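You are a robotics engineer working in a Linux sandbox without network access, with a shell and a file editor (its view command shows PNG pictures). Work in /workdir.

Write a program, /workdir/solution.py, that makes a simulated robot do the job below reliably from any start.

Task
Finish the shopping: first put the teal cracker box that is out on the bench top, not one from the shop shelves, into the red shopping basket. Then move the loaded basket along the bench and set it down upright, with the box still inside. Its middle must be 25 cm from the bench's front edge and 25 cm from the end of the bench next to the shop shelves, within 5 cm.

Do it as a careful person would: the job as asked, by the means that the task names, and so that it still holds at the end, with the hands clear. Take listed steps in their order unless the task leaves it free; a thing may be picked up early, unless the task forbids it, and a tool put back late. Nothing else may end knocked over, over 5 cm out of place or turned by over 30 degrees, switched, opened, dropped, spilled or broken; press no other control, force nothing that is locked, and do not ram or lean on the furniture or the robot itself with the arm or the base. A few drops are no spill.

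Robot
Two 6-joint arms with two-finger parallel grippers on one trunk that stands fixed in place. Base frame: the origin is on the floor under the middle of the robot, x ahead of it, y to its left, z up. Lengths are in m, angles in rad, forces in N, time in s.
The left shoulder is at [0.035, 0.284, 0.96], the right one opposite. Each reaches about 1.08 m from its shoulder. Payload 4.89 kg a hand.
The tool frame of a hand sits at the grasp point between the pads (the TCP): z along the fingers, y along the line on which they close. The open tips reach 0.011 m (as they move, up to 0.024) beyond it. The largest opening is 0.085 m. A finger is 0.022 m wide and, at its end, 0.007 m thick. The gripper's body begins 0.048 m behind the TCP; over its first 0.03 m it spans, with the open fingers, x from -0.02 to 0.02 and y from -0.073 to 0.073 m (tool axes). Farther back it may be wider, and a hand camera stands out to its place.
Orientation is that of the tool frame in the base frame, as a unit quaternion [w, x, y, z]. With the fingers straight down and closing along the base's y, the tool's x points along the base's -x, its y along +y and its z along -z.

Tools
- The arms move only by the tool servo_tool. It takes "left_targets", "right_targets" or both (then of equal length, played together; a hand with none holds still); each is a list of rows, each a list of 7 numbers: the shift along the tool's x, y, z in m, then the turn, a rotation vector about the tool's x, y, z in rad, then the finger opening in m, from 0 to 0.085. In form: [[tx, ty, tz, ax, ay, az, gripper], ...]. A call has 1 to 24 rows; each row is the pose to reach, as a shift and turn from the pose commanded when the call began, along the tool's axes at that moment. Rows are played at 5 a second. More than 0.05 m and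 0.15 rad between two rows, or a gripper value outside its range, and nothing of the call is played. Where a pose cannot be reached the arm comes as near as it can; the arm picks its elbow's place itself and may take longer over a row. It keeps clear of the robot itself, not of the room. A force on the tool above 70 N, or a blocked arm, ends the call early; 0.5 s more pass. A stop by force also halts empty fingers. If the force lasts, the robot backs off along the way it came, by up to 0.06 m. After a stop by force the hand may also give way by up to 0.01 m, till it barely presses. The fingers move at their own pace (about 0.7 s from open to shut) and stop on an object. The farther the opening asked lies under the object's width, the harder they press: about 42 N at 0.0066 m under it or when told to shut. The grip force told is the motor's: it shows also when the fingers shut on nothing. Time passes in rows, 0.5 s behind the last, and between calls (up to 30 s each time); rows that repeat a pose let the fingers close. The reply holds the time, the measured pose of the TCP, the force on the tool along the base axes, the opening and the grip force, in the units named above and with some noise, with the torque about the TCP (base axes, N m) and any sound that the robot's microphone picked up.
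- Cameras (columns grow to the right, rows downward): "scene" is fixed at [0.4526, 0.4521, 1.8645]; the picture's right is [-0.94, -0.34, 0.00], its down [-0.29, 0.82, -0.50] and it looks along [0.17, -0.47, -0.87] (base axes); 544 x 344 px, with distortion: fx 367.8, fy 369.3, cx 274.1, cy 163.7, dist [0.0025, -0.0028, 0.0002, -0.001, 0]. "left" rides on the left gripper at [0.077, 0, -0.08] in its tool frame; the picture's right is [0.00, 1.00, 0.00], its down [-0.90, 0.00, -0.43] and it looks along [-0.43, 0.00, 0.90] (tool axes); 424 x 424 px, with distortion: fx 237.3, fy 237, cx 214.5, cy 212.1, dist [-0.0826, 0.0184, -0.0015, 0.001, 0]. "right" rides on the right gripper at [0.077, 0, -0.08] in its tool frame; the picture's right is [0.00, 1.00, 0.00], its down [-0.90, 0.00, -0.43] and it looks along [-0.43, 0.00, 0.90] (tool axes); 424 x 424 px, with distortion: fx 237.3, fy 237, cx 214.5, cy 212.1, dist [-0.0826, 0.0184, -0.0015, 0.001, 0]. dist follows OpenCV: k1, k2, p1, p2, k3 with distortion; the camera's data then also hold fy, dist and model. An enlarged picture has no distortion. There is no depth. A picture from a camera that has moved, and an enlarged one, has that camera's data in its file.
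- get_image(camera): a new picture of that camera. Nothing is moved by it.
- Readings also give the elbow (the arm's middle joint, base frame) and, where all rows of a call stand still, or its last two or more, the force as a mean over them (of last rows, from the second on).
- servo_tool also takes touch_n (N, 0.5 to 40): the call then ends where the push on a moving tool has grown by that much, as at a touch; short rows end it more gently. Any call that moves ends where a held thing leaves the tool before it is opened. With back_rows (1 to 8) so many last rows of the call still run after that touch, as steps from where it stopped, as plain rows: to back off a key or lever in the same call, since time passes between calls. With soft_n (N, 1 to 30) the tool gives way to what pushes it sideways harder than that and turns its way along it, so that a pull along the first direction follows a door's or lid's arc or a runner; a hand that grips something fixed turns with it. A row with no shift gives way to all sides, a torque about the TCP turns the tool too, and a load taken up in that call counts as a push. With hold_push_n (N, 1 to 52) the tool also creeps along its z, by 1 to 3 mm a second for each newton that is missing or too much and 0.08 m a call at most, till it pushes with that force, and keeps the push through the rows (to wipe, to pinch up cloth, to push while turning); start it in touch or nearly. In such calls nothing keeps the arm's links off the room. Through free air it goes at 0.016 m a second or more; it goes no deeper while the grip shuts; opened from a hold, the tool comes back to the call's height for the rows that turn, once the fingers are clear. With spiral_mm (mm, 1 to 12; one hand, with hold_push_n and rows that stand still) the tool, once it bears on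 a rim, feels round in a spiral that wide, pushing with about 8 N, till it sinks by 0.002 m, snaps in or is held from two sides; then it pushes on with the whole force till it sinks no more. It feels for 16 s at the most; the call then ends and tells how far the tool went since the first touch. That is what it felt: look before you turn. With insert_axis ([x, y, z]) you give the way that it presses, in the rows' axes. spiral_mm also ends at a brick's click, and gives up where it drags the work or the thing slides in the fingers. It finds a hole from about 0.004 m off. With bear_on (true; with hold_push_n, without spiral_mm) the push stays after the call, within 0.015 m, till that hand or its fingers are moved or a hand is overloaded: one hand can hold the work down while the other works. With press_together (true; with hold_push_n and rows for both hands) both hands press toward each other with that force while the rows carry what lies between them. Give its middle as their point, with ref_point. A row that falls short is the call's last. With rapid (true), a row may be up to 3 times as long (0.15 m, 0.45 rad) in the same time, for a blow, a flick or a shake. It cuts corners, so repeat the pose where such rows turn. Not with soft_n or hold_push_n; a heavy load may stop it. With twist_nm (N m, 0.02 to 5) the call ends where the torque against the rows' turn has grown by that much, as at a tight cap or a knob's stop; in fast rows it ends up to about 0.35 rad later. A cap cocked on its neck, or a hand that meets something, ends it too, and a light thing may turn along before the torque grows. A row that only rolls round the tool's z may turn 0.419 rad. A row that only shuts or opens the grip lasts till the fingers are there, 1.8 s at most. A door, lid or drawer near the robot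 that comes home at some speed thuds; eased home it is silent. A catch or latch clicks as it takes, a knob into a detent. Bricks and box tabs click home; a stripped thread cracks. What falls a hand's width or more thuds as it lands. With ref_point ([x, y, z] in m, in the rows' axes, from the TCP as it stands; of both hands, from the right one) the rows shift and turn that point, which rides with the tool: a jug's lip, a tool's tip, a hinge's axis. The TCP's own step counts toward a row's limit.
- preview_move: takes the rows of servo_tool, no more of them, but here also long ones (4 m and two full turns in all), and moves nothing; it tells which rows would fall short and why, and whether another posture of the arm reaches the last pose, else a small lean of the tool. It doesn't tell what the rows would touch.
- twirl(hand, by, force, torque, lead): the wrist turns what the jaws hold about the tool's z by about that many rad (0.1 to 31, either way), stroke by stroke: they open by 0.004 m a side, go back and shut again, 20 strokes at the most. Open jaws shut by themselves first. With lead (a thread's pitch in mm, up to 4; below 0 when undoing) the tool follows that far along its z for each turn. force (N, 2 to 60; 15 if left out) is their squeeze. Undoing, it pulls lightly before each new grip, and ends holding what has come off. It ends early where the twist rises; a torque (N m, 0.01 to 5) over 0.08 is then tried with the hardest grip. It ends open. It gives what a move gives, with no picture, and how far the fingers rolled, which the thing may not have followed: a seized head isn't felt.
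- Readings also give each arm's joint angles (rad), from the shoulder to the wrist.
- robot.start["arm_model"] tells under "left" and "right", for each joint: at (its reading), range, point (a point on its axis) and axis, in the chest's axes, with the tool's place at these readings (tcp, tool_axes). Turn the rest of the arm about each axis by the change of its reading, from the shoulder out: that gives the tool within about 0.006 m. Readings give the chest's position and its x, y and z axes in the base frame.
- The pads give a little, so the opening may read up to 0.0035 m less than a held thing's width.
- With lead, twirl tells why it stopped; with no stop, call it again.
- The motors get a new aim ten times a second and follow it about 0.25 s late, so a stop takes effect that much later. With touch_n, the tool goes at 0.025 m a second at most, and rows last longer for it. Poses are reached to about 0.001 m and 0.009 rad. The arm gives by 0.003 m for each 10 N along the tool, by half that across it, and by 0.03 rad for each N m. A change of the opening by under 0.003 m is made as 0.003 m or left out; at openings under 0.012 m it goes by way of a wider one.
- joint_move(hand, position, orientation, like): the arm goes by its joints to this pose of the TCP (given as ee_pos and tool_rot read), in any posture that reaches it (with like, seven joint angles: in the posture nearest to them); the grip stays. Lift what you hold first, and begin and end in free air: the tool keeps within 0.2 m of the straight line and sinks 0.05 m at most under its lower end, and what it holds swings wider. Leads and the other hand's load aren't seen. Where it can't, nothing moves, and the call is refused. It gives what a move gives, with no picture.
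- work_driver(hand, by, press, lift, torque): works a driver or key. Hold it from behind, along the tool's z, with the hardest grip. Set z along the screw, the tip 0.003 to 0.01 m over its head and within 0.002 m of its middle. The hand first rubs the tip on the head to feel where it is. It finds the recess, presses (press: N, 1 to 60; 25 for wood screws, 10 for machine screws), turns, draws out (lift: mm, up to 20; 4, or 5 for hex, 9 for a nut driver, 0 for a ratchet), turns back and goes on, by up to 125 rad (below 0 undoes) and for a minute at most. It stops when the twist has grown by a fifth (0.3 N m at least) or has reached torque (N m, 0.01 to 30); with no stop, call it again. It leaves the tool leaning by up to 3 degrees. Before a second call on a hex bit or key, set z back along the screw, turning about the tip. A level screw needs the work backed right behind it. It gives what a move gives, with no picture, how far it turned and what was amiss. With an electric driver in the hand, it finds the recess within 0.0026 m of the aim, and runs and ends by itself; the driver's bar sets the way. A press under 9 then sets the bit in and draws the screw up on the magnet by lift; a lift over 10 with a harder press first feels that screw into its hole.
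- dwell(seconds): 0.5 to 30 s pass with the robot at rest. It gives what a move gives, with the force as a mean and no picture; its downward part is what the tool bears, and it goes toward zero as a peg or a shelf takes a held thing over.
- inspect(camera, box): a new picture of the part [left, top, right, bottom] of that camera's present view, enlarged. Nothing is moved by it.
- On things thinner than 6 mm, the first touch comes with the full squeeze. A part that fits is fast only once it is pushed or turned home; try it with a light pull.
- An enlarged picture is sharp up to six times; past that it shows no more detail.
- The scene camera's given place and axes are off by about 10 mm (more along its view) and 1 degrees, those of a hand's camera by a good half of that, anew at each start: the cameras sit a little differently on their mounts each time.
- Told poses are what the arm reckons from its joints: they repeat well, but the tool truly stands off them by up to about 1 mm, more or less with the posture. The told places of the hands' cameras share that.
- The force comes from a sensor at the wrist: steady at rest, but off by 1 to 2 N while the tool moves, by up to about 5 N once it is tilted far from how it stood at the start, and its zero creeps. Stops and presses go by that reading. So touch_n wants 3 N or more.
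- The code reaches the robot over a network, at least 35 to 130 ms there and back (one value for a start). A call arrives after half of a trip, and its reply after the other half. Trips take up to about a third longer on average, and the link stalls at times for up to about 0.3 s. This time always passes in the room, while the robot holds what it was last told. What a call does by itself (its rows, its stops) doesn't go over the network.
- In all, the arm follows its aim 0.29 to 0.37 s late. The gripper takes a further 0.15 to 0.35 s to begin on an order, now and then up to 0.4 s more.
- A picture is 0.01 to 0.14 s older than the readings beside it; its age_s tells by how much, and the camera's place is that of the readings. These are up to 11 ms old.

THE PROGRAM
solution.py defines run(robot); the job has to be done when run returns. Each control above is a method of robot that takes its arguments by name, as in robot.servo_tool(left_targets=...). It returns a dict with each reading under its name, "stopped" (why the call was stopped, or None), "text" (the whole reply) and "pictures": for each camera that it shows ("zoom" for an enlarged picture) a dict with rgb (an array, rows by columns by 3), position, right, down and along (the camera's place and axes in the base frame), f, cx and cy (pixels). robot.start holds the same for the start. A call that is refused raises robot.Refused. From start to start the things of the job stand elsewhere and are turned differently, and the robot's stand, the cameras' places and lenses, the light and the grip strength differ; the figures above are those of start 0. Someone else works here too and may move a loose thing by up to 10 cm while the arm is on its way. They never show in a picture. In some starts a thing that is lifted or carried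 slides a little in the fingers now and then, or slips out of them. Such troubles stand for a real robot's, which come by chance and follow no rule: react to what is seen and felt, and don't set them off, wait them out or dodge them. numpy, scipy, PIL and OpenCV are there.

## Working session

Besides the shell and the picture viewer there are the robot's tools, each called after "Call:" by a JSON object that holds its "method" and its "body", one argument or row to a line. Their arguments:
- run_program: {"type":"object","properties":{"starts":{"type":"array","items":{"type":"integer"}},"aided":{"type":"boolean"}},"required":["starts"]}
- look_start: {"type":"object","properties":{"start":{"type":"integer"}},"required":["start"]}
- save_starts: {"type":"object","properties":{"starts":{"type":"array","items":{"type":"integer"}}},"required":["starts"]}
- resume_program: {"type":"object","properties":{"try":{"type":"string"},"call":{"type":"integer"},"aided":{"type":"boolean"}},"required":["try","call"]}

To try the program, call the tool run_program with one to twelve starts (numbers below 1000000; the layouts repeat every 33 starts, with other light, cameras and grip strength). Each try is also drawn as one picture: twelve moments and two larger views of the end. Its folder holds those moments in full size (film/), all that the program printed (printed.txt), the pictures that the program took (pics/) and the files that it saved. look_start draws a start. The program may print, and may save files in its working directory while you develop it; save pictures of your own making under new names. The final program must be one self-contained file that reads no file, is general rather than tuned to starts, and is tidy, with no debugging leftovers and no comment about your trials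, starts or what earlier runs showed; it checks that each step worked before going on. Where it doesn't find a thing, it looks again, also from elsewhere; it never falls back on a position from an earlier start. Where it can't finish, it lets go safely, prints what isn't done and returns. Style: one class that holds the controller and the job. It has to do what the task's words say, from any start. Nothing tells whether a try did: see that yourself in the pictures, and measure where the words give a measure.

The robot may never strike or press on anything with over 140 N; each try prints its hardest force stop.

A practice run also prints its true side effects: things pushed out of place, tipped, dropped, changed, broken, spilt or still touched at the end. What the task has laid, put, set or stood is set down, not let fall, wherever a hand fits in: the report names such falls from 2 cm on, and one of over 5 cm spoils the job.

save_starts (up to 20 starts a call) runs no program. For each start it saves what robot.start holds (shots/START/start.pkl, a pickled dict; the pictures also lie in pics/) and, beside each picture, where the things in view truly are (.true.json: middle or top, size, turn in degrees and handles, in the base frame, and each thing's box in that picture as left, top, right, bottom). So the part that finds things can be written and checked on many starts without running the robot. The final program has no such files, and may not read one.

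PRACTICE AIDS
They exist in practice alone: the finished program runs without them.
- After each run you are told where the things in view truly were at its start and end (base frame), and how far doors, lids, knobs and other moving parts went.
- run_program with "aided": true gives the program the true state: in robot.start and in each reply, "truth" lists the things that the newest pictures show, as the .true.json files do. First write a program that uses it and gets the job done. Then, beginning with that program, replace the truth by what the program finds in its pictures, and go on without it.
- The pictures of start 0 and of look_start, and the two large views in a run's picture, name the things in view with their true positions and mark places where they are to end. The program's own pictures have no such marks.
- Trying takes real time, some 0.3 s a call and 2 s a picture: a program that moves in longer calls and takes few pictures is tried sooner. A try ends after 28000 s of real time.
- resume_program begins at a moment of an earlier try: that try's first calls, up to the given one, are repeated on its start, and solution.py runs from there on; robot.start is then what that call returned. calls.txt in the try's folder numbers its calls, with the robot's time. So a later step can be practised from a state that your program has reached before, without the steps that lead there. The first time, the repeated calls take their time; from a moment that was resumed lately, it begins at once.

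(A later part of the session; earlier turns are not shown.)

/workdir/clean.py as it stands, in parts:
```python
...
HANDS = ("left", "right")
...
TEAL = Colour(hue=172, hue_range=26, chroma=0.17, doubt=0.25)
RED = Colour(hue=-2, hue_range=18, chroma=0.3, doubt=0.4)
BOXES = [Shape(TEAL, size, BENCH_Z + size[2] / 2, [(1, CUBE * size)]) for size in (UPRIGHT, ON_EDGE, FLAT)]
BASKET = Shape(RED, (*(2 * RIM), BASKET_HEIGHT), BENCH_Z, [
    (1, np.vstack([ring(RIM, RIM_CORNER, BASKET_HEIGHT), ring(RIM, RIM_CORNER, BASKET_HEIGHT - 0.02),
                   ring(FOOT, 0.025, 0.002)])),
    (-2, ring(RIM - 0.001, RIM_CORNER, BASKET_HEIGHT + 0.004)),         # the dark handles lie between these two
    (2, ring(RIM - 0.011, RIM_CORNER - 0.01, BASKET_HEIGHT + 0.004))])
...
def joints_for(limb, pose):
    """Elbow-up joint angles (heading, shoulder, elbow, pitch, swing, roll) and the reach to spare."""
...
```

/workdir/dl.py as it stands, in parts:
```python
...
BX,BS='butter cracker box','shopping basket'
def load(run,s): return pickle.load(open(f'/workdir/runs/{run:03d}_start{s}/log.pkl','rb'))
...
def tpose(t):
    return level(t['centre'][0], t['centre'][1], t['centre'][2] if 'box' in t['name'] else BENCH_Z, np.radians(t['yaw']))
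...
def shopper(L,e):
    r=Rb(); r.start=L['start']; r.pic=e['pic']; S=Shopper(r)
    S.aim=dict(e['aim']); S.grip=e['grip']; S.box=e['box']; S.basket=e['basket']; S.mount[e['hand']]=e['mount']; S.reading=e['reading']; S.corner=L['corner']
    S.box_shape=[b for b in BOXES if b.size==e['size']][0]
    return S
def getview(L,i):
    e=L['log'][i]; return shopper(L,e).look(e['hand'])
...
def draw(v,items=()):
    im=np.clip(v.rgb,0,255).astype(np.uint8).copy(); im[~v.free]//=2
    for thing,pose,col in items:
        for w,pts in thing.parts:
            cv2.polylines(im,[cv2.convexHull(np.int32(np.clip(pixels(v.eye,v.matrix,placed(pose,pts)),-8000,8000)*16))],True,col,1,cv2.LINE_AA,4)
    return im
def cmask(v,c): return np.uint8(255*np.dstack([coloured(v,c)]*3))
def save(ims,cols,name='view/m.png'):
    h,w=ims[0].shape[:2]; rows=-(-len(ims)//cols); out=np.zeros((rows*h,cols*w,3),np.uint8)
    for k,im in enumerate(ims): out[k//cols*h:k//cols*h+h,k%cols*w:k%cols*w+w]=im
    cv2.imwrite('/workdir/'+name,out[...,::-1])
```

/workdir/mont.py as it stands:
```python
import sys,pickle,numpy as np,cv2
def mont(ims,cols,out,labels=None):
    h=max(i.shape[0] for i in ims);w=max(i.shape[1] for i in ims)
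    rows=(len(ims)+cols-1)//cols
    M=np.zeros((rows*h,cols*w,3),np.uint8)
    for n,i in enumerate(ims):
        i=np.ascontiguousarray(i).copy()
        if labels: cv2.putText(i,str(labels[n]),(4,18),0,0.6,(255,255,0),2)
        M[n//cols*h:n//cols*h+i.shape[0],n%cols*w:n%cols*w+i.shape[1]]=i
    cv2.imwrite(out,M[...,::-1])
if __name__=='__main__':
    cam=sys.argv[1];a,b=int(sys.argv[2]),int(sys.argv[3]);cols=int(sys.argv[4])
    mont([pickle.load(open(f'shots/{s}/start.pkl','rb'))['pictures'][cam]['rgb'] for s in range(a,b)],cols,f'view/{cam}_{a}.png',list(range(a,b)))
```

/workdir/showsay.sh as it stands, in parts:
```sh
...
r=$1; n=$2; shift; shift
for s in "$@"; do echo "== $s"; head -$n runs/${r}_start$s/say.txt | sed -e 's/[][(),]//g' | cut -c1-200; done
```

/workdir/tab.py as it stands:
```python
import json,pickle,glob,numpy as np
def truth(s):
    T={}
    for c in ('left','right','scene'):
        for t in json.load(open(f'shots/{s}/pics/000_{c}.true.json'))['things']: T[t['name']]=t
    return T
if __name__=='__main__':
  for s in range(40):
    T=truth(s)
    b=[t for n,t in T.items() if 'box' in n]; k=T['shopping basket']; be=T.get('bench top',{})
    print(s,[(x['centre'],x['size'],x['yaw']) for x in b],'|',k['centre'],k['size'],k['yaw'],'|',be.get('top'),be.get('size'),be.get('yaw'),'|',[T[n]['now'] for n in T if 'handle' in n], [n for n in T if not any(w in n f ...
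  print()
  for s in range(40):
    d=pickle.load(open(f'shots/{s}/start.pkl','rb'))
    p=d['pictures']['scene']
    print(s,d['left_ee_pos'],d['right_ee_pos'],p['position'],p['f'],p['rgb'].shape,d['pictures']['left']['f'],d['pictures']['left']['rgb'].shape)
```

Call:
{"method": "run_program", "body": {
  "starts": [29,31,36,37,38,40,41,46,49,52,55,56],
  "aided": true
}}

```text
start 29: the program ran to its end; ended at 155 s after 72 calls; force stops 0; side effects: none; picture: runs/013_start29/film.png
truly, at the start (base frame, m): butter cracker box middle [0.656, -0.435, 0.966], turned 30.0 degrees; shopping basket middle [0.592, -0.116, 0.975], turned 89.0 degrees; bench top top [0.861, -0.375, 0.86], turned -90.0 degrees; shopping basket right handle middle [0.593, 0.046, 1.094], turned to 90.0 degrees (shut 90.0, open -12.0); shopping basket left handle middle [0.588, -0.278, 1.094], turned to 90.0 degrees (shut 90.0, open -12.0)
truly, at the end (base frame, m): butter cracker box middle [0.712, 0.353, 0.97], turned 30.0 degrees; shopping basket middle [0.716, 0.355, 0.975], turned 89.0 degrees; bench top top [0.861, -0.375, 0.86], turned -90.0 degrees; shopping basket right handle middle [0.717, 0.517, 1.094], turned to 90.0 degrees (shut 90.0, open -12.0); flap middle [0.591, -0.655, 1.04], turned to -0.0 degrees (shut 0.0, open 170.0); shopping basket left handle middle [0.713, 0.193, 1.094], turned to 90.0 degrees (shut 90.0, open -12.0)
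truly, parts that move: shopping basket right handle turns from 90 (shut) to -12 (open) degrees: 90 at the start, 90 to 90 on the way, 90 at the end; shopping basket left handle turns from 90 (shut) to -12 (open) degrees: 90 at the start, 90 to 90 on the way, 90 at the end; flap turns from 0 (shut) to 170 (open) degrees: -0 at the start, -0 to -0 on the way, -0 at the end; ink pad lid turns from 0 (shut) to 180 (open) degrees: -0 at the start, -0 to -0 on the way, -0 at the end; cash key slides from 0 (shut) to 3 (open) mm: -0 at the start, -0 to -0 on the way, -0 at the end; total key slides from 0 (shut) to 3 (open) mm: -0 at the start, -0 to -0 on the way, -0 at the end; no sale key slides from 0 (shut) to 3 (open) mm: -0 at the start, -0 to -0 on the way, -0 at the end; clear key slides from 0 (shut) to 3 (open) mm: -0 at the start, -0 to -0 on the way, -0 at the end
Done: the box is in the basket, which stands 0.8 cm from its mark.

start 31: the program ran to its end; ended at 156 s after 68 calls; force stops 0; side effects: none; picture: runs/013_start31/film.png
truly, at the start (base frame, m): butter cracker box middle [0.558, -0.312, 0.966], turned 32.0 degrees; shopping basket middle [0.684, 0.019, 0.975], turned -8.0 degrees; bench top top [0.911, -0.325, 0.86], turned -90.0 degrees; shopping basket left handle middle [0.524, 0.044, 1.094], turned to 90.0 degrees (shut 90.0, open -12.0)
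truly, at the end (base frame, m): butter cracker box middle [0.767, 0.391, 0.97], turned 31.0 degrees; shopping basket middle [0.763, 0.387, 0.975], turned 5.0 degrees; bench top top [0.911, -0.325, 0.86], turned -90.0 degrees; shopping basket left handle middle [0.602, 0.373, 1.094], turned to 90.0 degrees (shut 90.0, open -12.0); flap middle [0.641, -0.605, 1.04], turned to -0.0 degrees (shut 0.0, open 170.0)
truly, parts that move: shopping basket left handle turns from 90 (shut) to -12 (open) degrees: 90 at the start, 90 to 90 on the way, 90 at the end; flap turns from 0 (shut) to 170 (open) degrees: -0 at the start, -0 to -0 on the way, -0 at the end; shopping basket right handle turns from 90 (shut) to -12 (open) degrees: 90 at the start, 90 to 90 on the way, 90 at the end; cash drawer slides from 0 (shut) to 270 (open) mm: 0 at the start, 0 to 0 on the way, 0 at the end; ink pad lid turns from 0 (shut) to 180 (open) degrees: -0 at the start, -0 to -0 on the way, -0 at the end; front case flap turns from 0 (shut) to 150 (open) degrees: -0 at the start, -0 to -0 on the way, -0 at the end; right case flap turns from 0 (shut) to 150 (open) degrees: -0 at the start, -0 to -0 on the way, -0 at the end; left case flap turns from 0 (shut) to 150 (open) degrees: -0 at the start, -0 to -0 on the way, -0 at the end
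Done: the box is in the basket, which stands 0.5 cm from its mark.

start 36: the program ran to its end; ended at 159 s after 73 calls; force stops 0; side effects: none; picture: runs/013_start36/film.png
truly, at the start (base frame, m): butter cracker box middle [0.522, -0.237, 0.966], turned 79.0 degrees; shopping basket middle [0.644, 0.134, 0.975], turned 174.0 degrees; bench top top [0.811, -0.325, 0.86], turned -90.0 degrees; shopping basket right handle middle [0.483, 0.15, 1.094], turned to 90.0 degrees (shut 90.0, open -12.0)
truly, at the end (base frame, m): butter cracker box middle [0.661, 0.395, 0.97], turned 64.0 degrees; shopping basket middle [0.662, 0.395, 0.975], turned 174.0 degrees; bench top top [0.811, -0.325, 0.86], turned -90.0 degrees; shopping basket right handle middle [0.501, 0.41, 1.094], turned to 90.0 degrees (shut 90.0, open -12.0); flap middle [0.541, -0.605, 1.04], turned to -0.0 degrees (shut 0.0, open 170.0); cocoa cookie box middle [0.541, -0.605, 0.95], turned -90.0 degrees
truly, parts that move: shopping basket right handle turns from 90 (shut) to -12 (open) degrees: 90 at the start, 90 to 90 on the way, 90 at the end; flap turns from 0 (shut) to 170 (open) degrees: -0 at the start, -0 to -0 on the way, -0 at the end; shopping basket left handle turns from 90 (shut) to -12 (open) degrees: 90 at the start, 90 to 90 on the way, 90 at the end; cash drawer slides from 0 (shut) to 270 (open) mm: 0 at the start, 0 to 0 on the way, 0 at the end; ink pad lid turns from 0 (shut) to 180 (open) degrees: -0 at the start, -0 to -0 on the way, -0 at the end; void key slides from 0 (shut) to 3 (open) mm: -0 at the start, -0 to -0 on the way, -0 at the end; clear key slides from 0 (shut) to 3 (open) mm: -0 at the start, -0 to -0 on the way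, -0 at the end; no sale key slides from 0 (shut) to 3 (open) mm: -0 at the start, -0 to -0 on the way, -0 at the end
Done: the box is in the basket, which stands 0.2 cm from its mark.

start 37: the program ran to its end; ended at 229 s after 104 calls; force stops 0; side effects: none; picture: runs/013_start37/film.png
truly, at the start (base frame, m): butter cracker box middle [0.633, -0.274, 0.966], turned 50.0 degrees; shopping basket middle [0.746, 0.061, 0.975], turned -87.0 degrees; bench top top [0.861, -0.275, 0.86], turned -90.0 degrees; shopping basket left handle middle [0.739, 0.222, 1.095], turned to 90.0 degrees (shut 90.0, open -12.0); shopping basket right handle middle [0.755, -0.101, 1.095], turned to 90.0 degrees (shut 90.0, open -12.0)
truly, at the end (base frame, m): butter cracker box middle [0.715, 0.457, 0.97], turned 63.0 degrees; shopping basket middle [0.716, 0.448, 0.975], turned -89.0 degrees; bench top top [0.861, -0.275, 0.86], turned -90.0 degrees; flap middle [0.591, -0.555, 1.04], turned to -0.0 degrees (shut 0.0, open 170.0); shopping basket right handle middle [0.72, 0.286, 1.094], turned to 90.0 degrees (shut 90.0, open -12.0); shopping basket left handle middle [0.714, 0.61, 1.094], turned to 90.0 degrees (shut 90.0, open -12.0); cocoa cookie box middle [0.591, -0.555, 0.95], turned -90.0 degrees
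truly, parts that move: shopping basket left handle turns from 90 (shut) to -12 (open) degrees: 90 at the start, 90 to 90 on the way, 90 at the end; shopping basket right handle turns from 90 (shut) to -12 (open) degrees: 90 at the start, 90 to 90 on the way, 90 at the end; flap turns from 0 (shut) to 170 (open) degrees: -0 at the start, -0 to -0 on the way, -0 at the end; void key slides from 0 (shut) to 3 (open) mm: -0 at the start, -0 to -0 on the way, -0 at the end; ink pad lid turns from 0 (shut) to 180 (open) degrees: -0 at the start, -0 to -0 on the way, -0 at the end; clear key slides from 0 (shut) to 3 (open) mm: -0 at the start, -0 to -0 on the way, -0 at the end; no sale key slides from 0 (shut) to 3 (open) mm: -0 at the start, -0 to -0 on the way, -0 at the end; total key slides from 0 (shut) to 3 (open) mm: -0 at the start, -0 to -0 on the way, -0 at the end
Setback: the load slipped out of the fingers.
Done: the box is in the basket, which stands 0.8 cm from its mark.

start 38: the program ran to its end; ended at 177 s after 76 calls; force stops 0; side effects: none; picture: runs/013_start38/film.png
truly, at the start (base frame, m): butter cracker box middle [0.596, -0.414, 0.966], turned 2.0 degrees; shopping basket middle [0.853, 0.04, 0.975], turned -96.0 degrees; bench top top [0.911, -0.275, 0.86], turned -90.0 degrees
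truly, at the end (base frame, m): butter cracker box middle [0.762, 0.443, 0.97], turned 47.0 degrees; shopping basket middle [0.759, 0.448, 0.975], turned -96.0 degrees; bench top top [0.911, -0.275, 0.86], turned -90.0 degrees; flap middle [0.641, -0.555, 1.04], turned to -0.0 degrees (shut 0.0, open 170.0); shopping basket right handle middle [0.743, 0.287, 1.094], turned to 90.0 degrees (shut 90.0, open -12.0)
truly, parts that move: flap turns from 0 (shut) to 170 (open) degrees: -0 at the start, -0 to -0 on the way, -0 at the end; shopping basket left handle turns from 90 (shut) to -12 (open) degrees: 90 at the start, 90 to 90 on the way, 90 at the end; shopping basket right handle turns from 90 (shut) to -12 (open) degrees: 90 at the start, 90 to 90 on the way, 90 at the end; ink pad lid turns from 0 (shut) to 180 (open) degrees: -0 at the start, -0 to -0 on the way, -0 at the end; cash key slides from 0 (shut) to 3 (open) mm: -0 at the start, -0 to -0 on the way, -0 at the end; total key slides from 0 (shut) to 3 (open) mm: -0 at the start, -0 to -0 on the way, -0 at the end; cash drawer slides from 0 (shut) to 270 (open) mm: 0 at the start, 0 to 0 on the way, 0 at the end; front case flap turns from 0 (shut) to 150 (open) degrees: -0 at the start, -0 to -0 on the way, -0 at the end
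Done: the box is in the basket, which stands 0.4 cm from its mark.

start 40: the program ran to its end; ended at 163 s after 72 calls; force stops 0; side effects: none; picture: runs/013_start40/film.png
truly, at the start (base frame, m): butter cracker box middle [0.592, -0.373, 0.966], turned 37.0 degrees; shopping basket middle [0.698, 0.126, 0.975], turned 85.0 degrees; bench top top [0.811, -0.275, 0.86], turned -90.0 degrees; shopping basket right handle middle [0.71, 0.287, 1.095], turned to 90.0 degrees (shut 90.0, open -12.0); shopping basket left handle middle [0.684, -0.035, 1.095], turned to 90.0 degrees (shut 90.0, open -12.0)
truly, at the end (base frame, m): butter cracker box middle [0.675, 0.453, 0.97], turned 67.0 degrees; shopping basket middle [0.672, 0.447, 0.975], turned 85.0 degrees; bench top top [0.811, -0.275, 0.86], turned -90.0 degrees; flap middle [0.541, -0.555, 1.04], turned to -0.0 degrees (shut 0.0, open 170.0); shopping basket left handle middle [0.657, 0.286, 1.094], turned to 90.0 degrees (shut 90.0, open -12.0); shopping basket right handle middle [0.685, 0.608, 1.094], turned to 90.0 degrees (shut 90.0, open -12.0); cocoa cookie box middle [0.541, -0.555, 0.95], turned -90.0 degrees
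truly, parts that move: shopping basket right handle turns from 90 (shut) to -12 (open) degrees: 90 at the start, 90 to 90 on the way, 90 at the end; shopping basket left handle turns from 90 (shut) to -12 (open) degrees: 90 at the start, 90 to 90 on the way, 90 at the end; flap turns from 0 (shut) to 170 (open) degrees: -0 at the start, -0 to -0 on the way, -0 at the end; ink pad lid turns from 0 (shut) to 180 (open) degrees: -0 at the start, -0 to -0 on the way, -0 at the end; total key slides from 0 (shut) to 3 (open) mm: -0 at the start, -0 to -0 on the way, -0 at the end; no sale key slides from 0 (shut) to 3 (open) mm: -0 at the start, -0 to -0 on the way, -0 at the end; cash key slides from 0 (shut) to 3 (open) mm: -0 at the start, -0 to -0 on the way, -0 at the end; clear key slides from 0 (shut) to 3 (open) mm: -0 at the start, -0 to -0 on the way, -0 at the end
Done: the box is in the basket, which stands 0.4 cm from its mark.

start 41: the program ran to its end; ended at 176 s after 76 calls; force stops 0; side effects: none; picture: runs/013_start41/film.png
truly, at the start (base frame, m): butter cracker box middle [0.85, -0.283, 0.966], turned 90.0 degrees; shopping basket middle [0.792, 0.064, 0.975], turned -177.0 degrees; bench top top [0.911, -0.325, 0.86], turned -90.0 degrees; shopping basket right handle middle [0.631, 0.054, 1.094], turned to 90.0 degrees (shut 90.0, open -12.0)
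truly, at the end (base frame, m): butter cracker box middle [0.755, 0.386, 0.97], turned 60.0 degrees; shopping basket middle [0.753, 0.39, 0.975], turned -177.0 degrees; bench top top [0.911, -0.325, 0.86], turned -90.0 degrees; shopping basket right handle middle [0.592, 0.379, 1.094], turned to 90.0 degrees (shut 90.0, open -12.0); flap middle [0.641, -0.605, 1.04], turned to -0.0 degrees (shut 0.0, open 170.0)
truly, parts that move: shopping basket right handle turns from 90 (shut) to -12 (open) degrees: 90 at the start, 90 to 90 on the way, 90 at the end; flap turns from 0 (shut) to 170 (open) degrees: -0 at the start, -0 to -0 on the way, -0 at the end; shopping basket left handle turns from 90 (shut) to -12 (open) degrees: 90 at the start, 90 to 90 on the way, 90 at the end; void key slides from 0 (shut) to 3 (open) mm: -0 at the start, -0 to -0 on the way, -0 at the end; clear key slides from 0 (shut) to 3 (open) mm: -0 at the start, -0 to -0 on the way, -0 at the end; no sale key slides from 0 (shut) to 3 (open) mm: -0 at the start, -0 to -0 on the way, -0 at the end; total key slides from 0 (shut) to 3 (open) mm: -0 at the start, -0 to -0 on the way, -0 at the end; 0 key slides from 0 (shut) to 3 (open) mm: -0 at the start, -0 to -0 on the way, -0 at the end
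Done: the box is in the basket, which stands 0.2 cm from its mark.

start 46: the program ran to its end; ended at 191 s after 97 calls; force stops 0; side effects: none; picture: runs/013_start46/film.png
truly, at the start (base frame, m): butter cracker box middle [0.647, -0.444, 0.966], turned -21.0 degrees; shopping basket middle [0.709, 0.152, 0.975], turned -11.0 degrees; bench top top [0.911, -0.325, 0.86], turned -90.0 degrees; shopping basket left handle middle [0.55, 0.183, 1.094], turned to 90.0 degrees (shut 90.0, open -12.0)
truly, at the end (base frame, m): butter cracker box middle [0.765, 0.397, 0.97], turned -97.0 degrees; shopping basket middle [0.762, 0.396, 0.975], turned 3.0 degrees; bench top top [0.911, -0.325, 0.86], turned -90.0 degrees; shopping basket left handle middle [0.6, 0.389, 1.094], turned to 90.0 degrees (shut 90.0, open -12.0); flap middle [0.641, -0.605, 1.04], turned to -0.0 degrees (shut 0.0, open 170.0)
truly, parts that move: shopping basket left handle turns from 90 (shut) to -12 (open) degrees: 90 at the start, 90 to 90 on the way, 90 at the end; flap turns from 0 (shut) to 170 (open) degrees: -0 at the start, -0 to -0 on the way, -0 at the end; shopping basket right handle turns from 90 (shut) to -12 (open) degrees: 90 at the start, 90 to 90 on the way, 90 at the end; ink pad lid turns from 0 (shut) to 180 (open) degrees: -0 at the start, -0 to -0 on the way, -0 at the end; cash key slides from 0 (shut) to 3 (open) mm: -0 at the start, -0 to -0 on the way, -0 at the end; total key slides from 0 (shut) to 3 (open) mm: -0 at the start, -0 to -0 on the way, -0 at the end; no sale key slides from 0 (shut) to 3 (open) mm: -0 at the start, -0 to -0 on the way, -0 at the end; clear key slides from 0 (shut) to 3 (open) mm: -0 at the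 start, -0 to -0 on the way, -0 at the end
Setback: an arm did not get to its place.
Setback: an arm did not get to its place.
Setback: an arm did not get to its place.
Setback: an arm did not get to its place.
Setback: an arm did not get to its place.
Setback: an arm did not get to its place.
Setback: an arm did not get to its place.
Setback: an arm did not get to its place.
Setback: an arm did not get to its place.
Setback: an arm did not get to its place.
Not done: the loaded basket is not at its place.

start 49: the program ran to its end; ended at 176 s after 76 calls; force stops 0; side effects: none; picture: runs/013_start49/film.png
truly, at the start (base frame, m): butter cracker box middle [0.656, -0.529, 0.966], turned 162.0 degrees; shopping basket middle [0.748, -0.087, 0.975], turned -177.0 degrees; bench top top [0.861, -0.375, 0.86], turned -90.0 degrees; shopping basket right handle middle [0.586, -0.097, 1.095], turned to 90.0 degrees (shut 90.0, open -12.0)
truly, at the end (base frame, m): butter cracker box middle [0.713, 0.345, 0.97], turned -152.0 degrees; shopping basket middle [0.709, 0.346, 0.975], turned -146.0 degrees; bench top top [0.861, -0.375, 0.86], turned -90.0 degrees; shopping basket right handle middle [0.575, 0.255, 1.094], turned to 90.0 degrees (shut 90.0, open -12.0); flap middle [0.591, -0.655, 1.04], turned to -0.0 degrees (shut 0.0, open 170.0)
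truly, parts that move: shopping basket right handle turns from 90 (shut) to -12 (open) degrees: 90 at the start, 90 to 90 on the way, 90 at the end; flap turns from 0 (shut) to 170 (open) degrees: -0 at the start, -0 to -0 on the way, -0 at the end; shopping basket left handle turns from 90 (shut) to -12 (open) degrees: 90 at the start, 90 to 90 on the way, 90 at the end; ink pad lid turns from 0 (shut) to 180 (open) degrees: -0 at the start, -0 to -0 on the way, -0 at the end; cash key slides from 0 (shut) to 3 (open) mm: -0 at the start, -0 to -0 on the way, -0 at the end; total key slides from 0 (shut) to 3 (open) mm: -0 at the start, -0 to -0 on the way, -0 at the end; no sale key slides from 0 (shut) to 3 (open) mm: -0 at the start, -0 to -0 on the way, -0 at the end; clear key slides from 0 (shut) to 3 (open) mm: -0 at the start, -0 to -0 on the way, -0 at the end
Done: the box is in the basket, which stands 0.1 cm from its mark.

start 52: the program ran to its end; ended at 198 s after 90 calls; force stops 0; side effects: none; picture: runs/013_start52/film.png
truly, at the start (base frame, m): butter cracker box middle [0.663, -0.406, 0.966], turned -167.0 degrees; shopping basket middle [0.775, -0.112, 0.975], turned -165.0 degrees; bench top top [0.911, -0.375, 0.86], turned -90.0 degrees; shopping basket right handle middle [0.619, -0.154, 1.094], turned to 90.0 degrees (shut 90.0, open -12.0)
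truly, at the end (base frame, m): butter cracker box middle [0.762, 0.335, 0.97], turned -156.0 degrees; shopping basket middle [0.763, 0.337, 0.975], turned 176.0 degrees; bench top top [0.911, -0.375, 0.86], turned -90.0 degrees; shopping basket right handle middle [0.602, 0.348, 1.094], turned to 90.0 degrees (shut 90.0, open -12.0); flap middle [0.641, -0.655, 1.04], turned to -0.0 degrees (shut 0.0, open 170.0)
truly, parts that move: shopping basket right handle turns from 90 (shut) to -12 (open) degrees: 90 at the start, 90 to 90 on the way, 90 at the end; flap turns from 0 (shut) to 170 (open) degrees: -0 at the start, -0 to -0 on the way, -0 at the end; shopping basket left handle turns from 90 (shut) to -12 (open) degrees: 90 at the start, 90 to 90 on the way, 90 at the end; ink pad lid turns from 0 (shut) to 180 (open) degrees: -0 at the start, -0 to -0 on the way, -0 at the end; clear key slides from 0 (shut) to 3 (open) mm: -0 at the start, -0 to -0 on the way, -0 at the end; void key slides from 0 (shut) to 3 (open) mm: -0 at the start, -0 to -0 on the way, -0 at the end; no sale key slides from 0 (shut) to 3 (open) mm: -0 at the start, -0 to -0 on the way, -0 at the end; total key slides from 0 (shut) to 3 (open) mm: -0 at the start, -0 to -0 on the way, -0 at the end
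Setback: a thing was moved while the hands came near.
Done: the box is in the basket, which stands 0.9 cm from its mark.

start 55: the program ran to its end; ended at 183 s after 93 calls; force stops 0; side effects: none; picture: runs/013_start55/film.png
truly, at the start (base frame, m): butter cracker box middle [0.785, -0.254, 0.966], turned 96.0 degrees; shopping basket middle [0.742, 0.166, 0.975], turned 74.0 degrees; shopping basket left handle middle [0.697, 0.01, 1.094], turned to 90.0 degrees (shut 90.0, open -12.0)
truly, at the end (base frame, m): butter cracker box middle [0.773, 0.409, 0.97], turned 81.0 degrees; shopping basket middle [0.773, 0.399, 0.975], turned 89.0 degrees; bench top top [0.911, -0.325, 0.86], turned -90.0 degrees; flap middle [0.641, -0.605, 1.04], turned to -0.0 degrees (shut 0.0, open 170.0); shopping basket right handle middle [0.775, 0.561, 1.094], turned to 90.0 degrees (shut 90.0, open -12.0)
truly, parts that move: shopping basket left handle turns from 90 (shut) to -12 (open) degrees: 90 at the start, 90 to 90 on the way, 90 at the end; shopping basket right handle turns from 90 (shut) to -12 (open) degrees: 90 at the start, 90 to 90 on the way, 90 at the end; flap turns from 0 (shut) to 170 (open) degrees: -0 at the start, -0 to -0 on the way, -0 at the end; void key slides from 0 (shut) to 3 (open) mm: -0 at the start, -0 to -0 on the way, -0 at the end; clear key slides from 0 (shut) to 3 (open) mm: -0 at the start, -0 to -0 on the way, -0 at the end; no sale key slides from 0 (shut) to 3 (open) mm: -0 at the start, -0 to -0 on the way, -0 at the end; 0 key slides from 0 (shut) to 3 (open) mm: -0 at the start, -0 to -0 on the way, -0 at the end; total key slides from 0 (shut) to 3 (open) mm: -0 at the start, -0 to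 -0 on the way, -0 at the end
Setback: an arm did not get to its place.
Setback: an arm did not get to its place.
Setback: an arm did not get to its place.
Setback: an arm did not get to its place.
Setback: an arm did not get to its place.
Setback: an arm did not get to its place.
Setback: an arm did not get to its place.
Setback: an arm did not get to its place.
Setback: an arm did not get to its place.
Setback: an arm did not get to its place.
Not done: the loaded basket is not at its place.

start 56: the program ran to its end; ended at 166 s after 82 calls; force stops 0; side effects: none; picture: runs/013_start56/film.png
truly, at the start (base frame, m): butter cracker box middle [0.692, -0.202, 0.966], turned 3.0 degrees; shopping basket middle [0.725, 0.046, 0.975], turned -165.0 degrees; bench top top [0.861, -0.275, 0.86], turned -90.0 degrees; shopping basket right handle middle [0.569, 0.004, 1.095], turned to 90.0 degrees (shut 90.0, open -12.0)
truly, at the end (base frame, m): butter cracker box middle [0.707, 0.439, 0.97], turned 18.0 degrees; shopping basket middle [0.708, 0.444, 0.975], turned -165.0 degrees; bench top top [0.861, -0.275, 0.86], turned -90.0 degrees; shopping basket right handle middle [0.551, 0.402, 1.094], turned to 90.0 degrees (shut 90.0, open -12.0); flap middle [0.591, -0.555, 1.04], turned to -0.0 degrees (shut 0.0, open 170.0); cocoa cookie box middle [0.591, -0.555, 0.95], turned -90.0 degrees
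truly, parts that move: shopping basket right handle turns from 90 (shut) to -12 (open) degrees: 90 at the start, 90 to 90 on the way, 90 at the end; flap turns from 0 (shut) to 170 (open) degrees: -0 at the start, -0 to -0 on the way, -0 at the end; shopping basket left handle turns from 90 (shut) to -12 (open) degrees: 90 at the start, 90 to 90 on the way, 90 at the end; clear key slides from 0 (shut) to 3 (open) mm: -0 at the start, -0 to -0 on the way, -0 at the end; no sale key slides from 0 (shut) to 3 (open) mm: -0 at the start, -0 to -0 on the way, -0 at the end; void key slides from 0 (shut) to 3 (open) mm: -0 at the start, -0 to -0 on the way, -0 at the end; total key slides from 0 (shut) to 3 (open) mm: -0 at the start, -0 to -0 on the way, -0 at the end; ink pad lid turns from 0 (shut) to 180 (open) degrees: -0 at the start, -0 to -0 on the way, -0 at the end
Done: the box is in the basket, which stands 0.3 cm from its mark.
```

```bash
cd /workdir; for s in 46 55; do echo == $s; grep -v sight runs/013_start$s/say.txt | sed -e 's/[][(),]//g' | cut -c1-170 | tail -15 | head -7; done; echo; grep -v sight runs/013_start37/say.txt | sed -e 's/[][(),]//g' | cut -c1-190 | head -32;  echo; grep -v sight runs/013_start52/say.txt | sed -e 's/[][(),]//g' | cut -c1-190 | grep -E "confirm|find"; ls runs/013_start46
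```

```text
== 46
 175.8 let_go        box 0.768 0.394 0.966 85 0.212 0.765 0.397 0.97 -97.0 0 bas 0.765 0.394 0.86 -177 0.762 0.396 0.975 3.0 0
 177.0 find_things   box 0.768 0.394 0.966 85 0.212 0.765 0.397 0.97 -97.0 0 bas 0.765 0.394 0.86 -177 0.762 0.396 0.975 3.0 0
 177.0 let_go        box 0.768 0.394 0.966 85 0.212 0.765 0.397 0.97 -97.0 0 bas 0.765 0.394 0.86 -177 0.762 0.396 0.975 3.0 0
 177.9 find_things   box 0.768 0.394 0.966 85 0.212 0.765 0.397 0.97 -97.0 0 bas 0.765 0.394 0.86 -177 0.762 0.396 0.975 3.0 0
 177.9 let_go        box 0.768 0.394 0.966 85 0.212 0.765 0.397 0.97 -97.0 0 bas 0.765 0.394 0.86 -177 0.762 0.396 0.975 3.0 0
 178.9 find_things   box 0.768 0.394 0.966 85 0.212 0.765 0.397 0.97 -97.0 0 bas 0.765 0.394 0.86 -177 0.762 0.396 0.975 3.0 0
 178.9 let_go        box 0.768 0.394 0.966 85 0.212 0.765 0.397 0.97 -97.0 0 bas 0.765 0.394 0.86 -177 0.762 0.396 0.975 3.0 0
== 55
 168.5 let_go        box 0.77 0.409 0.966 -98 0.212 0.773 0.409 0.97 81.0 0 bas 0.769 0.4 0.86 90 0.773 0.399 0.975 89.0 0
 169.4 find_things   box 0.77 0.409 0.966 -98 0.212 0.773 0.409 0.97 81.0 0 bas 0.769 0.4 0.86 90 0.773 0.399 0.975 89.0 0
 169.4 let_go        box 0.77 0.409 0.966 -98 0.212 0.773 0.409 0.97 81.0 0 bas 0.769 0.4 0.86 90 0.773 0.399 0.975 89.0 0
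 170.4 find_things   box 0.77 0.409 0.966 -98 0.212 0.773 0.409 0.97 81.0 0 bas 0.769 0.4 0.86 90 0.773 0.399 0.975 89.0 0
 170.4 let_go        box 0.77 0.409 0.966 -98 0.212 0.773 0.409 0.97 81.0 0 bas 0.769 0.4 0.86 90 0.773 0.399 0.975 89.0 0
 171.3 find_things   box 0.77 0.409 0.966 -98 0.212 0.773 0.409 0.97 81.0 0 bas 0.769 0.4 0.86 90 0.773 0.399 0.975 89.0 0
 171.3 let_go        box 0.77 0.409 0.966 -98 0.212 0.773 0.409 0.97 81.0 0 bas 0.769 0.4 0.86 90 0.773 0.399 0.975 89.0 0

   7.0 survey        box 0.702 -0.245 0.924 49 0.212 0.633 -0.274 0.966 50.0 0 bas 0.746 0.058 0.86 92 0.746 0.061 0.975 -87.0 0
  35.4 find_things   box 0.634 -0.275 0.966 50 0.212 0.633 -0.274 0.966 50.0 0 bas 0.741 0.061 0.86 92 0.746 0.061 0.975 -87.0 0
  49.6 look_again    box 0.634 -0.275 0.966 50 0.212 0.633 -0.274 0.966 50.0 0 bas 0.741 0.061 0.86 92 0.746 0.061 0.975 -87.0 0
  56.2 reach_for     r:Fz0.1 w0.0851 g0.1 box 0.634 -0.273 0.966 50 0.212 0.633 -0.274 0.966 50.0 0 bas 0.741 0.061 0.86 92 0.746 0.061 0.975 -87.0 0
  56.2 confirm       r:Fz0.1 w0.0851 g0.1 box 0.634 -0.273 0.966 50 0.212 0.633 -0.274 0.966 50.0 0 bas 0.741 0.061 0.86 92 0.746 0.061 0.975 -87.0 0
  59.8 grip_box      r:Fz3.8 w0.0511 g16.8 box 0.634 -0.273 0.966 50 0.212 0.633 -0.274 0.966 50.0 0 bas 0.741 0.061 0.86 92 0.746 0.061 0.975 -87.0 0
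  59.8 look_again    r:Fz3.8 w0.0511 g16.8 box 0.634 -0.273 0.966 50 0.212 0.633 -0.274 0.966 50.0 0 bas 0.741 0.061 0.86 92 0.746 0.061 0.975 -87.0 0
  63.7 bring         r:Fz-4.4 w0.0507 g16.9 box 0.634 -0.273 0.966 50 0.212 0.633 -0.275 1.24 50.0 0 bas 0.745 0.068 0.86 92 0.746 0.061 0.975 -87.0 0
  63.7 look_again    r:Fz-4.4 w0.0507 g16.9 box 0.634 -0.273 0.966 50 0.212 0.633 -0.275 1.239 50.0 0 bas 0.745 0.068 0.86 92 0.746 0.061 0.975 -87.0 0
   stop stopped in row 6 right hand: the held thing left the tool; the commanded pose is now the thud
  65.8 bring         r:Fz1.0 w0.0451 g0.1 box 0.634 -0.273 0.966 50 0.212 0.649 -0.228 0.966 48.0 0 bas 0.745 0.068 0.86 92 0.743 0.071 0.975 -89.0 0
  67.0 set_down      r:Fz0.5 w0.0451 g0.1 box 0.669 -0.171 1.241 50 0.212 0.649 -0.228 0.966 48.0 0 bas 0.745 0.068 0.86 92 0.743 0.071 0.975 -89.0 0
  70.6 let_go        box 0.669 -0.171 1.241 50 0.212 0.649 -0.228 0.966 48.0 0 bas 0.745 0.068 0.86 92 0.743 0.071 0.975 -89.0 0
  95.8 find_things   box 0.65 -0.229 0.966 48 0.212 0.649 -0.228 0.966 48.0 0 bas 0.741 0.076 0.86 91 0.743 0.071 0.975 -89.0 0
 106.8 look_again    box 0.65 -0.229 0.966 48 0.212 0.649 -0.228 0.966 48.0 0 bas 0.741 0.076 0.86 91 0.743 0.071 0.975 -89.0 0
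 113.5 reach_for     r:Fz0.5 w0.0851 g0.1 box 0.65 -0.227 0.966 48 0.212 0.649 -0.228 0.966 48.0 0 bas 0.741 0.076 0.86 91 0.743 0.071 0.975 -89.0 0
 113.5 confirm       r:Fz0.5 w0.0851 g0.1 box 0.65 -0.227 0.966 48 0.212 0.649 -0.228 0.966 48.0 0 bas 0.741 0.076 0.86 91 0.743 0.071 0.975 -89.0 0
 117.2 grip_box      r:Fz0.3 w0.0511 g16.5 box 0.65 -0.227 0.966 48 0.212 0.649 -0.228 0.966 48.0 0 bas 0.741 0.076 0.86 91 0.743 0.071 0.975 -89.0 0
 117.2 look_again    r:Fz0.3 w0.0511 g16.5 box 0.65 -0.227 0.966 48 0.212 0.649 -0.228 0.966 48.0 0 bas 0.741 0.076 0.86 91 0.743 0.071 0.975 -89.0 0
 121.2 bring         r:Fz-3.8 w0.0507 g17.2 box 0.65 -0.227 0.966 48 0.212 0.65 -0.227 1.236 48.0 1 bas 0.741 0.076 0.86 91 0.743 0.071 0.975 -89.0 0
 121.2 look_again    r:Fz-3.8 w0.0507 g17.2 box 0.65 -0.227 0.966 48 0.212 0.65 -0.227 1.236 48.0 1 bas 0.741 0.076 0.86 91 0.743 0.071 0.975 -89.0 0
 124.7 bring         r:Fz-4.1 w0.0507 g16.3 box 0.65 -0.227 0.966 48 0.212 0.702 -0.015 1.236 63.0 1 bas 0.741 0.076 0.86 91 0.743 0.071 0.975 -89.0 0
 124.7 look_again    r:Fz-4.1 w0.0507 g16.3 box 0.65 -0.227 0.966 48 0.212 0.702 -0.015 1.236 63.0 1 bas 0.741 0.076 0.86 91 0.743 0.071 0.975 -89.0 0
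 136.0 bring         r:Fz-3.7 w0.0507 g16.4 box 0.65 -0.227 0.966 48 0.212 0.741 0.077 1.001 63.0 1 bas 0.74 0.077 0.86 91 0.743 0.071 0.975 -89.0 0
   stop stopped in row 9 right hand: the force on the tool changed by as much as was asked; the  None
 142.9 set_down      r:Fz3.1 w0.0507 g16.7 box 0.741 0.076 0.97 63 0.212 0.741 0.077 0.971 63.0 1 bas 0.74 0.077 0.86 91 0.743 0.071 0.975 -89.0 0
 147.8 let_go        box 0.741 0.076 0.97 63 0.212 0.742 0.079 0.97 63.0 0 bas 0.74 0.077 0.86 91 0.743 0.071 0.975 -89.0 0
 158.2 find_things   box 0.743 0.083 0.966 63 0.212 0.742 0.079 0.97 63.0 0 bas 0.742 0.077 0.86 91 0.743 0.071 0.975 -89.0 0
 170.8 confirm       box 0.743 0.083 0.966 63 0.212 0.742 0.079 0.97 63.0 0 bas 0.742 0.077 0.86 91 0.743 0.071 0.975 -89.0 0
 176.5 reach_for     l:Fz0.9 w0.0585 g0.1 r:Fz0.7 w0.0585 g0.1 box 0.743 0.083 0.966 63 0.212 0.742 0.079 0.97 63.0 0 bas 0.742 0.077 0.86 91 0.743 0.071 0.975 -89.0 0
 176.5 confirm       l:Fz0.9 w0.0585 g0.1 r:Fz0.7 w0.0585 g0.1 box 0.743 0.083 0.966 63 0.212 0.742 0.079 0.97 63.0 0 bas 0.742 0.077 0.86 91 0.743 0.071 0.975 -89.0 0
 180.8 bring         l:Fz-3.2 w0.0155 g28.7 r:Fz-6.6 w0.0166 g30.9 box 0.743 0.083 0.966 63 0.212 0.743 0.085 0.999 63.0 0 bas 0.742 0.077 0.86 91 0.744 0.077 1.004 -89.0 0

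  37.8 find_things   box 0.664 -0.407 0.966 13 0.212 0.663 -0.406 0.966 -167.0 0 bas 0.776 -0.112 0.86 15 0.775 -0.112 0.975 -165.0 0
  59.8 confirm       r:Fz0.2 w0.0853 g0.1 box 0.664 -0.406 0.966 12 0.212 0.663 -0.406 0.966 -167.0 0 bas 0.776 -0.112 0.86 15 0.775 -0.112 0.975 -165.0 0
 103.9 find_things   box 0.837 -0.124 0.924 41 0.127 0.775 -0.114 0.97 -137.0 0 bas 0.776 -0.113 0.86 15 0.775 -0.112 0.975 -165.0 0
 113.4 confirm       box 0.837 -0.124 0.924 41 0.127 0.775 -0.114 0.97 -137.0 0 bas 0.776 -0.113 0.86 15 0.775 -0.112 0.975 -165.0 0
 119.3 confirm       l:Fz-0.8 w0.0583 g0.0 r:Fz0.9 w0.0583 g0.0 box 0.837 -0.124 0.924 41 0.127 0.775 -0.114 0.97 -137.0 0 bas 0.776 -0.113 0.86 15 0.775 -0.112 0.975 -165.0 0
 134.8 find_things   box 0.837 -0.124 0.924 41 0.127 0.775 -0.114 0.97 -137.0 0 bas 0.776 -0.112 0.86 15 0.775 -0.112 0.975 -165.0 0
 144.1 confirm       box 0.837 -0.124 0.924 41 0.127 0.775 -0.114 0.97 -137.0 0 bas 0.776 -0.112 0.86 15 0.775 -0.112 0.975 -165.0 0
 149.9 confirm       l:Fz-1.1 w0.0583 g0.0 r:Fz0.9 w0.0583 g0.0 box 0.837 -0.124 0.924 41 0.127 0.775 -0.114 0.97 -137.0 0 bas 0.776 -0.112 0.86 15 0.775 -0.112 0.975 -165.0 0
 188.8 find_things   box 0.763 0.333 0.966 24 0.212 0.762 0.335 0.97 -156.0 0 bas 0.764 0.337 0.86 -4 0.763 0.337 0.975 176.0 0
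calls.txt
film
film.png
log.pkl
pics
printed.txt
say.txt
solution.py
```

```bash
cd /workdir && cat > t1.py <<'EOF'
from dl import *
ims=[]
L=load(13,52); log=L['log']
print([(i,e['tag'],e['hand']) for i,e in enumerate(log)])
for i in (12,13,16,17):
    v=getview(L,i); T=log[i]['truth']; print(v.eye[:3,3])
    ims+= [draw(v,[(BASKET,log[i]['basket'],(0,255,0)),(BOXES[0],tpose(T[BX]),(255,255,0))]),cmask(v,RED if i>13 else TEAL)]
save(ims,4)
for s in (46,55):
    L=load(13,s); e=L['log'][-1]; S=shopper(L,e)
    print(s,e['tag'],{k:v for k,v in e['reading'].items() if 'joint' in k}, [joints_for(S.limb[h],e['aim'][h])[0].round(2) for h in HANDS])
print(L['start']['arm_model']['left']['range'])
EOF
python3 t1.py; tail -28 runs/013_start46/calls.txt | head -18
```

```text
[(0, 'survey', 'left'), (1, 'survey', 'right'), (2, 'survey', 'left'), (3, 'search', 'left'), (4, 'search', 'left'), (5, 'search', 'right'), (6, 'search', 'right'), (7, 'look_again', 'right'), (8, 'confirm', 'right'), (9, 'look_again', 'left'), (10, 'look_again', 'left'), (11, 'look_again', 'left'), (12, 'search', 'left'), (13, 'search', 'left'), (14, 'confirm', 'left'), (15, 'confirm', 'right'), (16, 'confirm', 'left'), (17, 'confirm', 'right'), (18, 'search', 'left'), (19, 'search', 'left'), (20, 'confirm', 'left'), (21, 'confirm', 'right'), (22, 'confirm', 'left'), (23, 'confirm', 'right'), (24, 'search', 'left'), (25, 'search', 'left')]
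[ 0.63586429 -0.03367559  1.47099226]
[ 0.51726403 -0.11908339  1.42562959]
[0.75228527 0.02877285 1.1102698 ]
[ 0.66472571 -0.29304278  1.12521776]
46 confirm {'left_joint angles': [-0.033, 0.611, 0.0, 1.11, 2.122, 1.349, 2.981], 'right_joint angles': [0.646, 0.258, 0.0, 1.625, 2.274, 1.806, -2.304], "left joints allow a turn about the tool's z of": [5.934, 0.0], "right joints allow a turn about the tool's z of": [5.236, -0.698]} [array([ 0.03,  0.61,  1.11,  2.13, -0.22, -2.98]), array([ 0.65,  0.26,  1.63,  2.28, -0.24, -2.31])]
55 confirm {'left_joint angles': [-0.145, 0.641, 0.0, 0.986, 1.817, 1.339, 2.763], 'right_joint angles': [0.52, 0.291, 0.0, 1.583, 2.281, 1.785, -2.372], "left joints allow a turn about the tool's z of": [5.76, -0.175], "right joints allow a turn about the tool's z of": [5.411, -0.698]} [array([ 0.14,  0.64,  0.99,  1.82, -0.23, -2.77]), array([ 0.52,  0.29,  1.59,  2.29, -0.21, -2.37])]
[[-2.96706, 2.96706], [-1.65806, 1.95477], [0.0, 0.0], [0.03491, 2.86234], [-1.15192, 4.76475], [-2.96706, 2.96706], [-3.05433, 3.05433]]
70 145.6 s servo_tool
71 146.8 s dwell
72 147.8 s servo_tool
73 148.9 s dwell
74 149.9 s servo_tool
75 151.1 s dwell
76 152.3 s servo_tool
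77 153.6 s dwell
78 154.6 s servo_tool
79 155.8 s dwell
80 156.7 s servo_tool
81 157.9 s dwell
82 158.8 s servo_tool
83 162.3 s servo_tool
84 164.1 s servo_tool
85 169.7 s servo_tool
86 172.8 s servo_tool
87 173.8 s servo_tool
```

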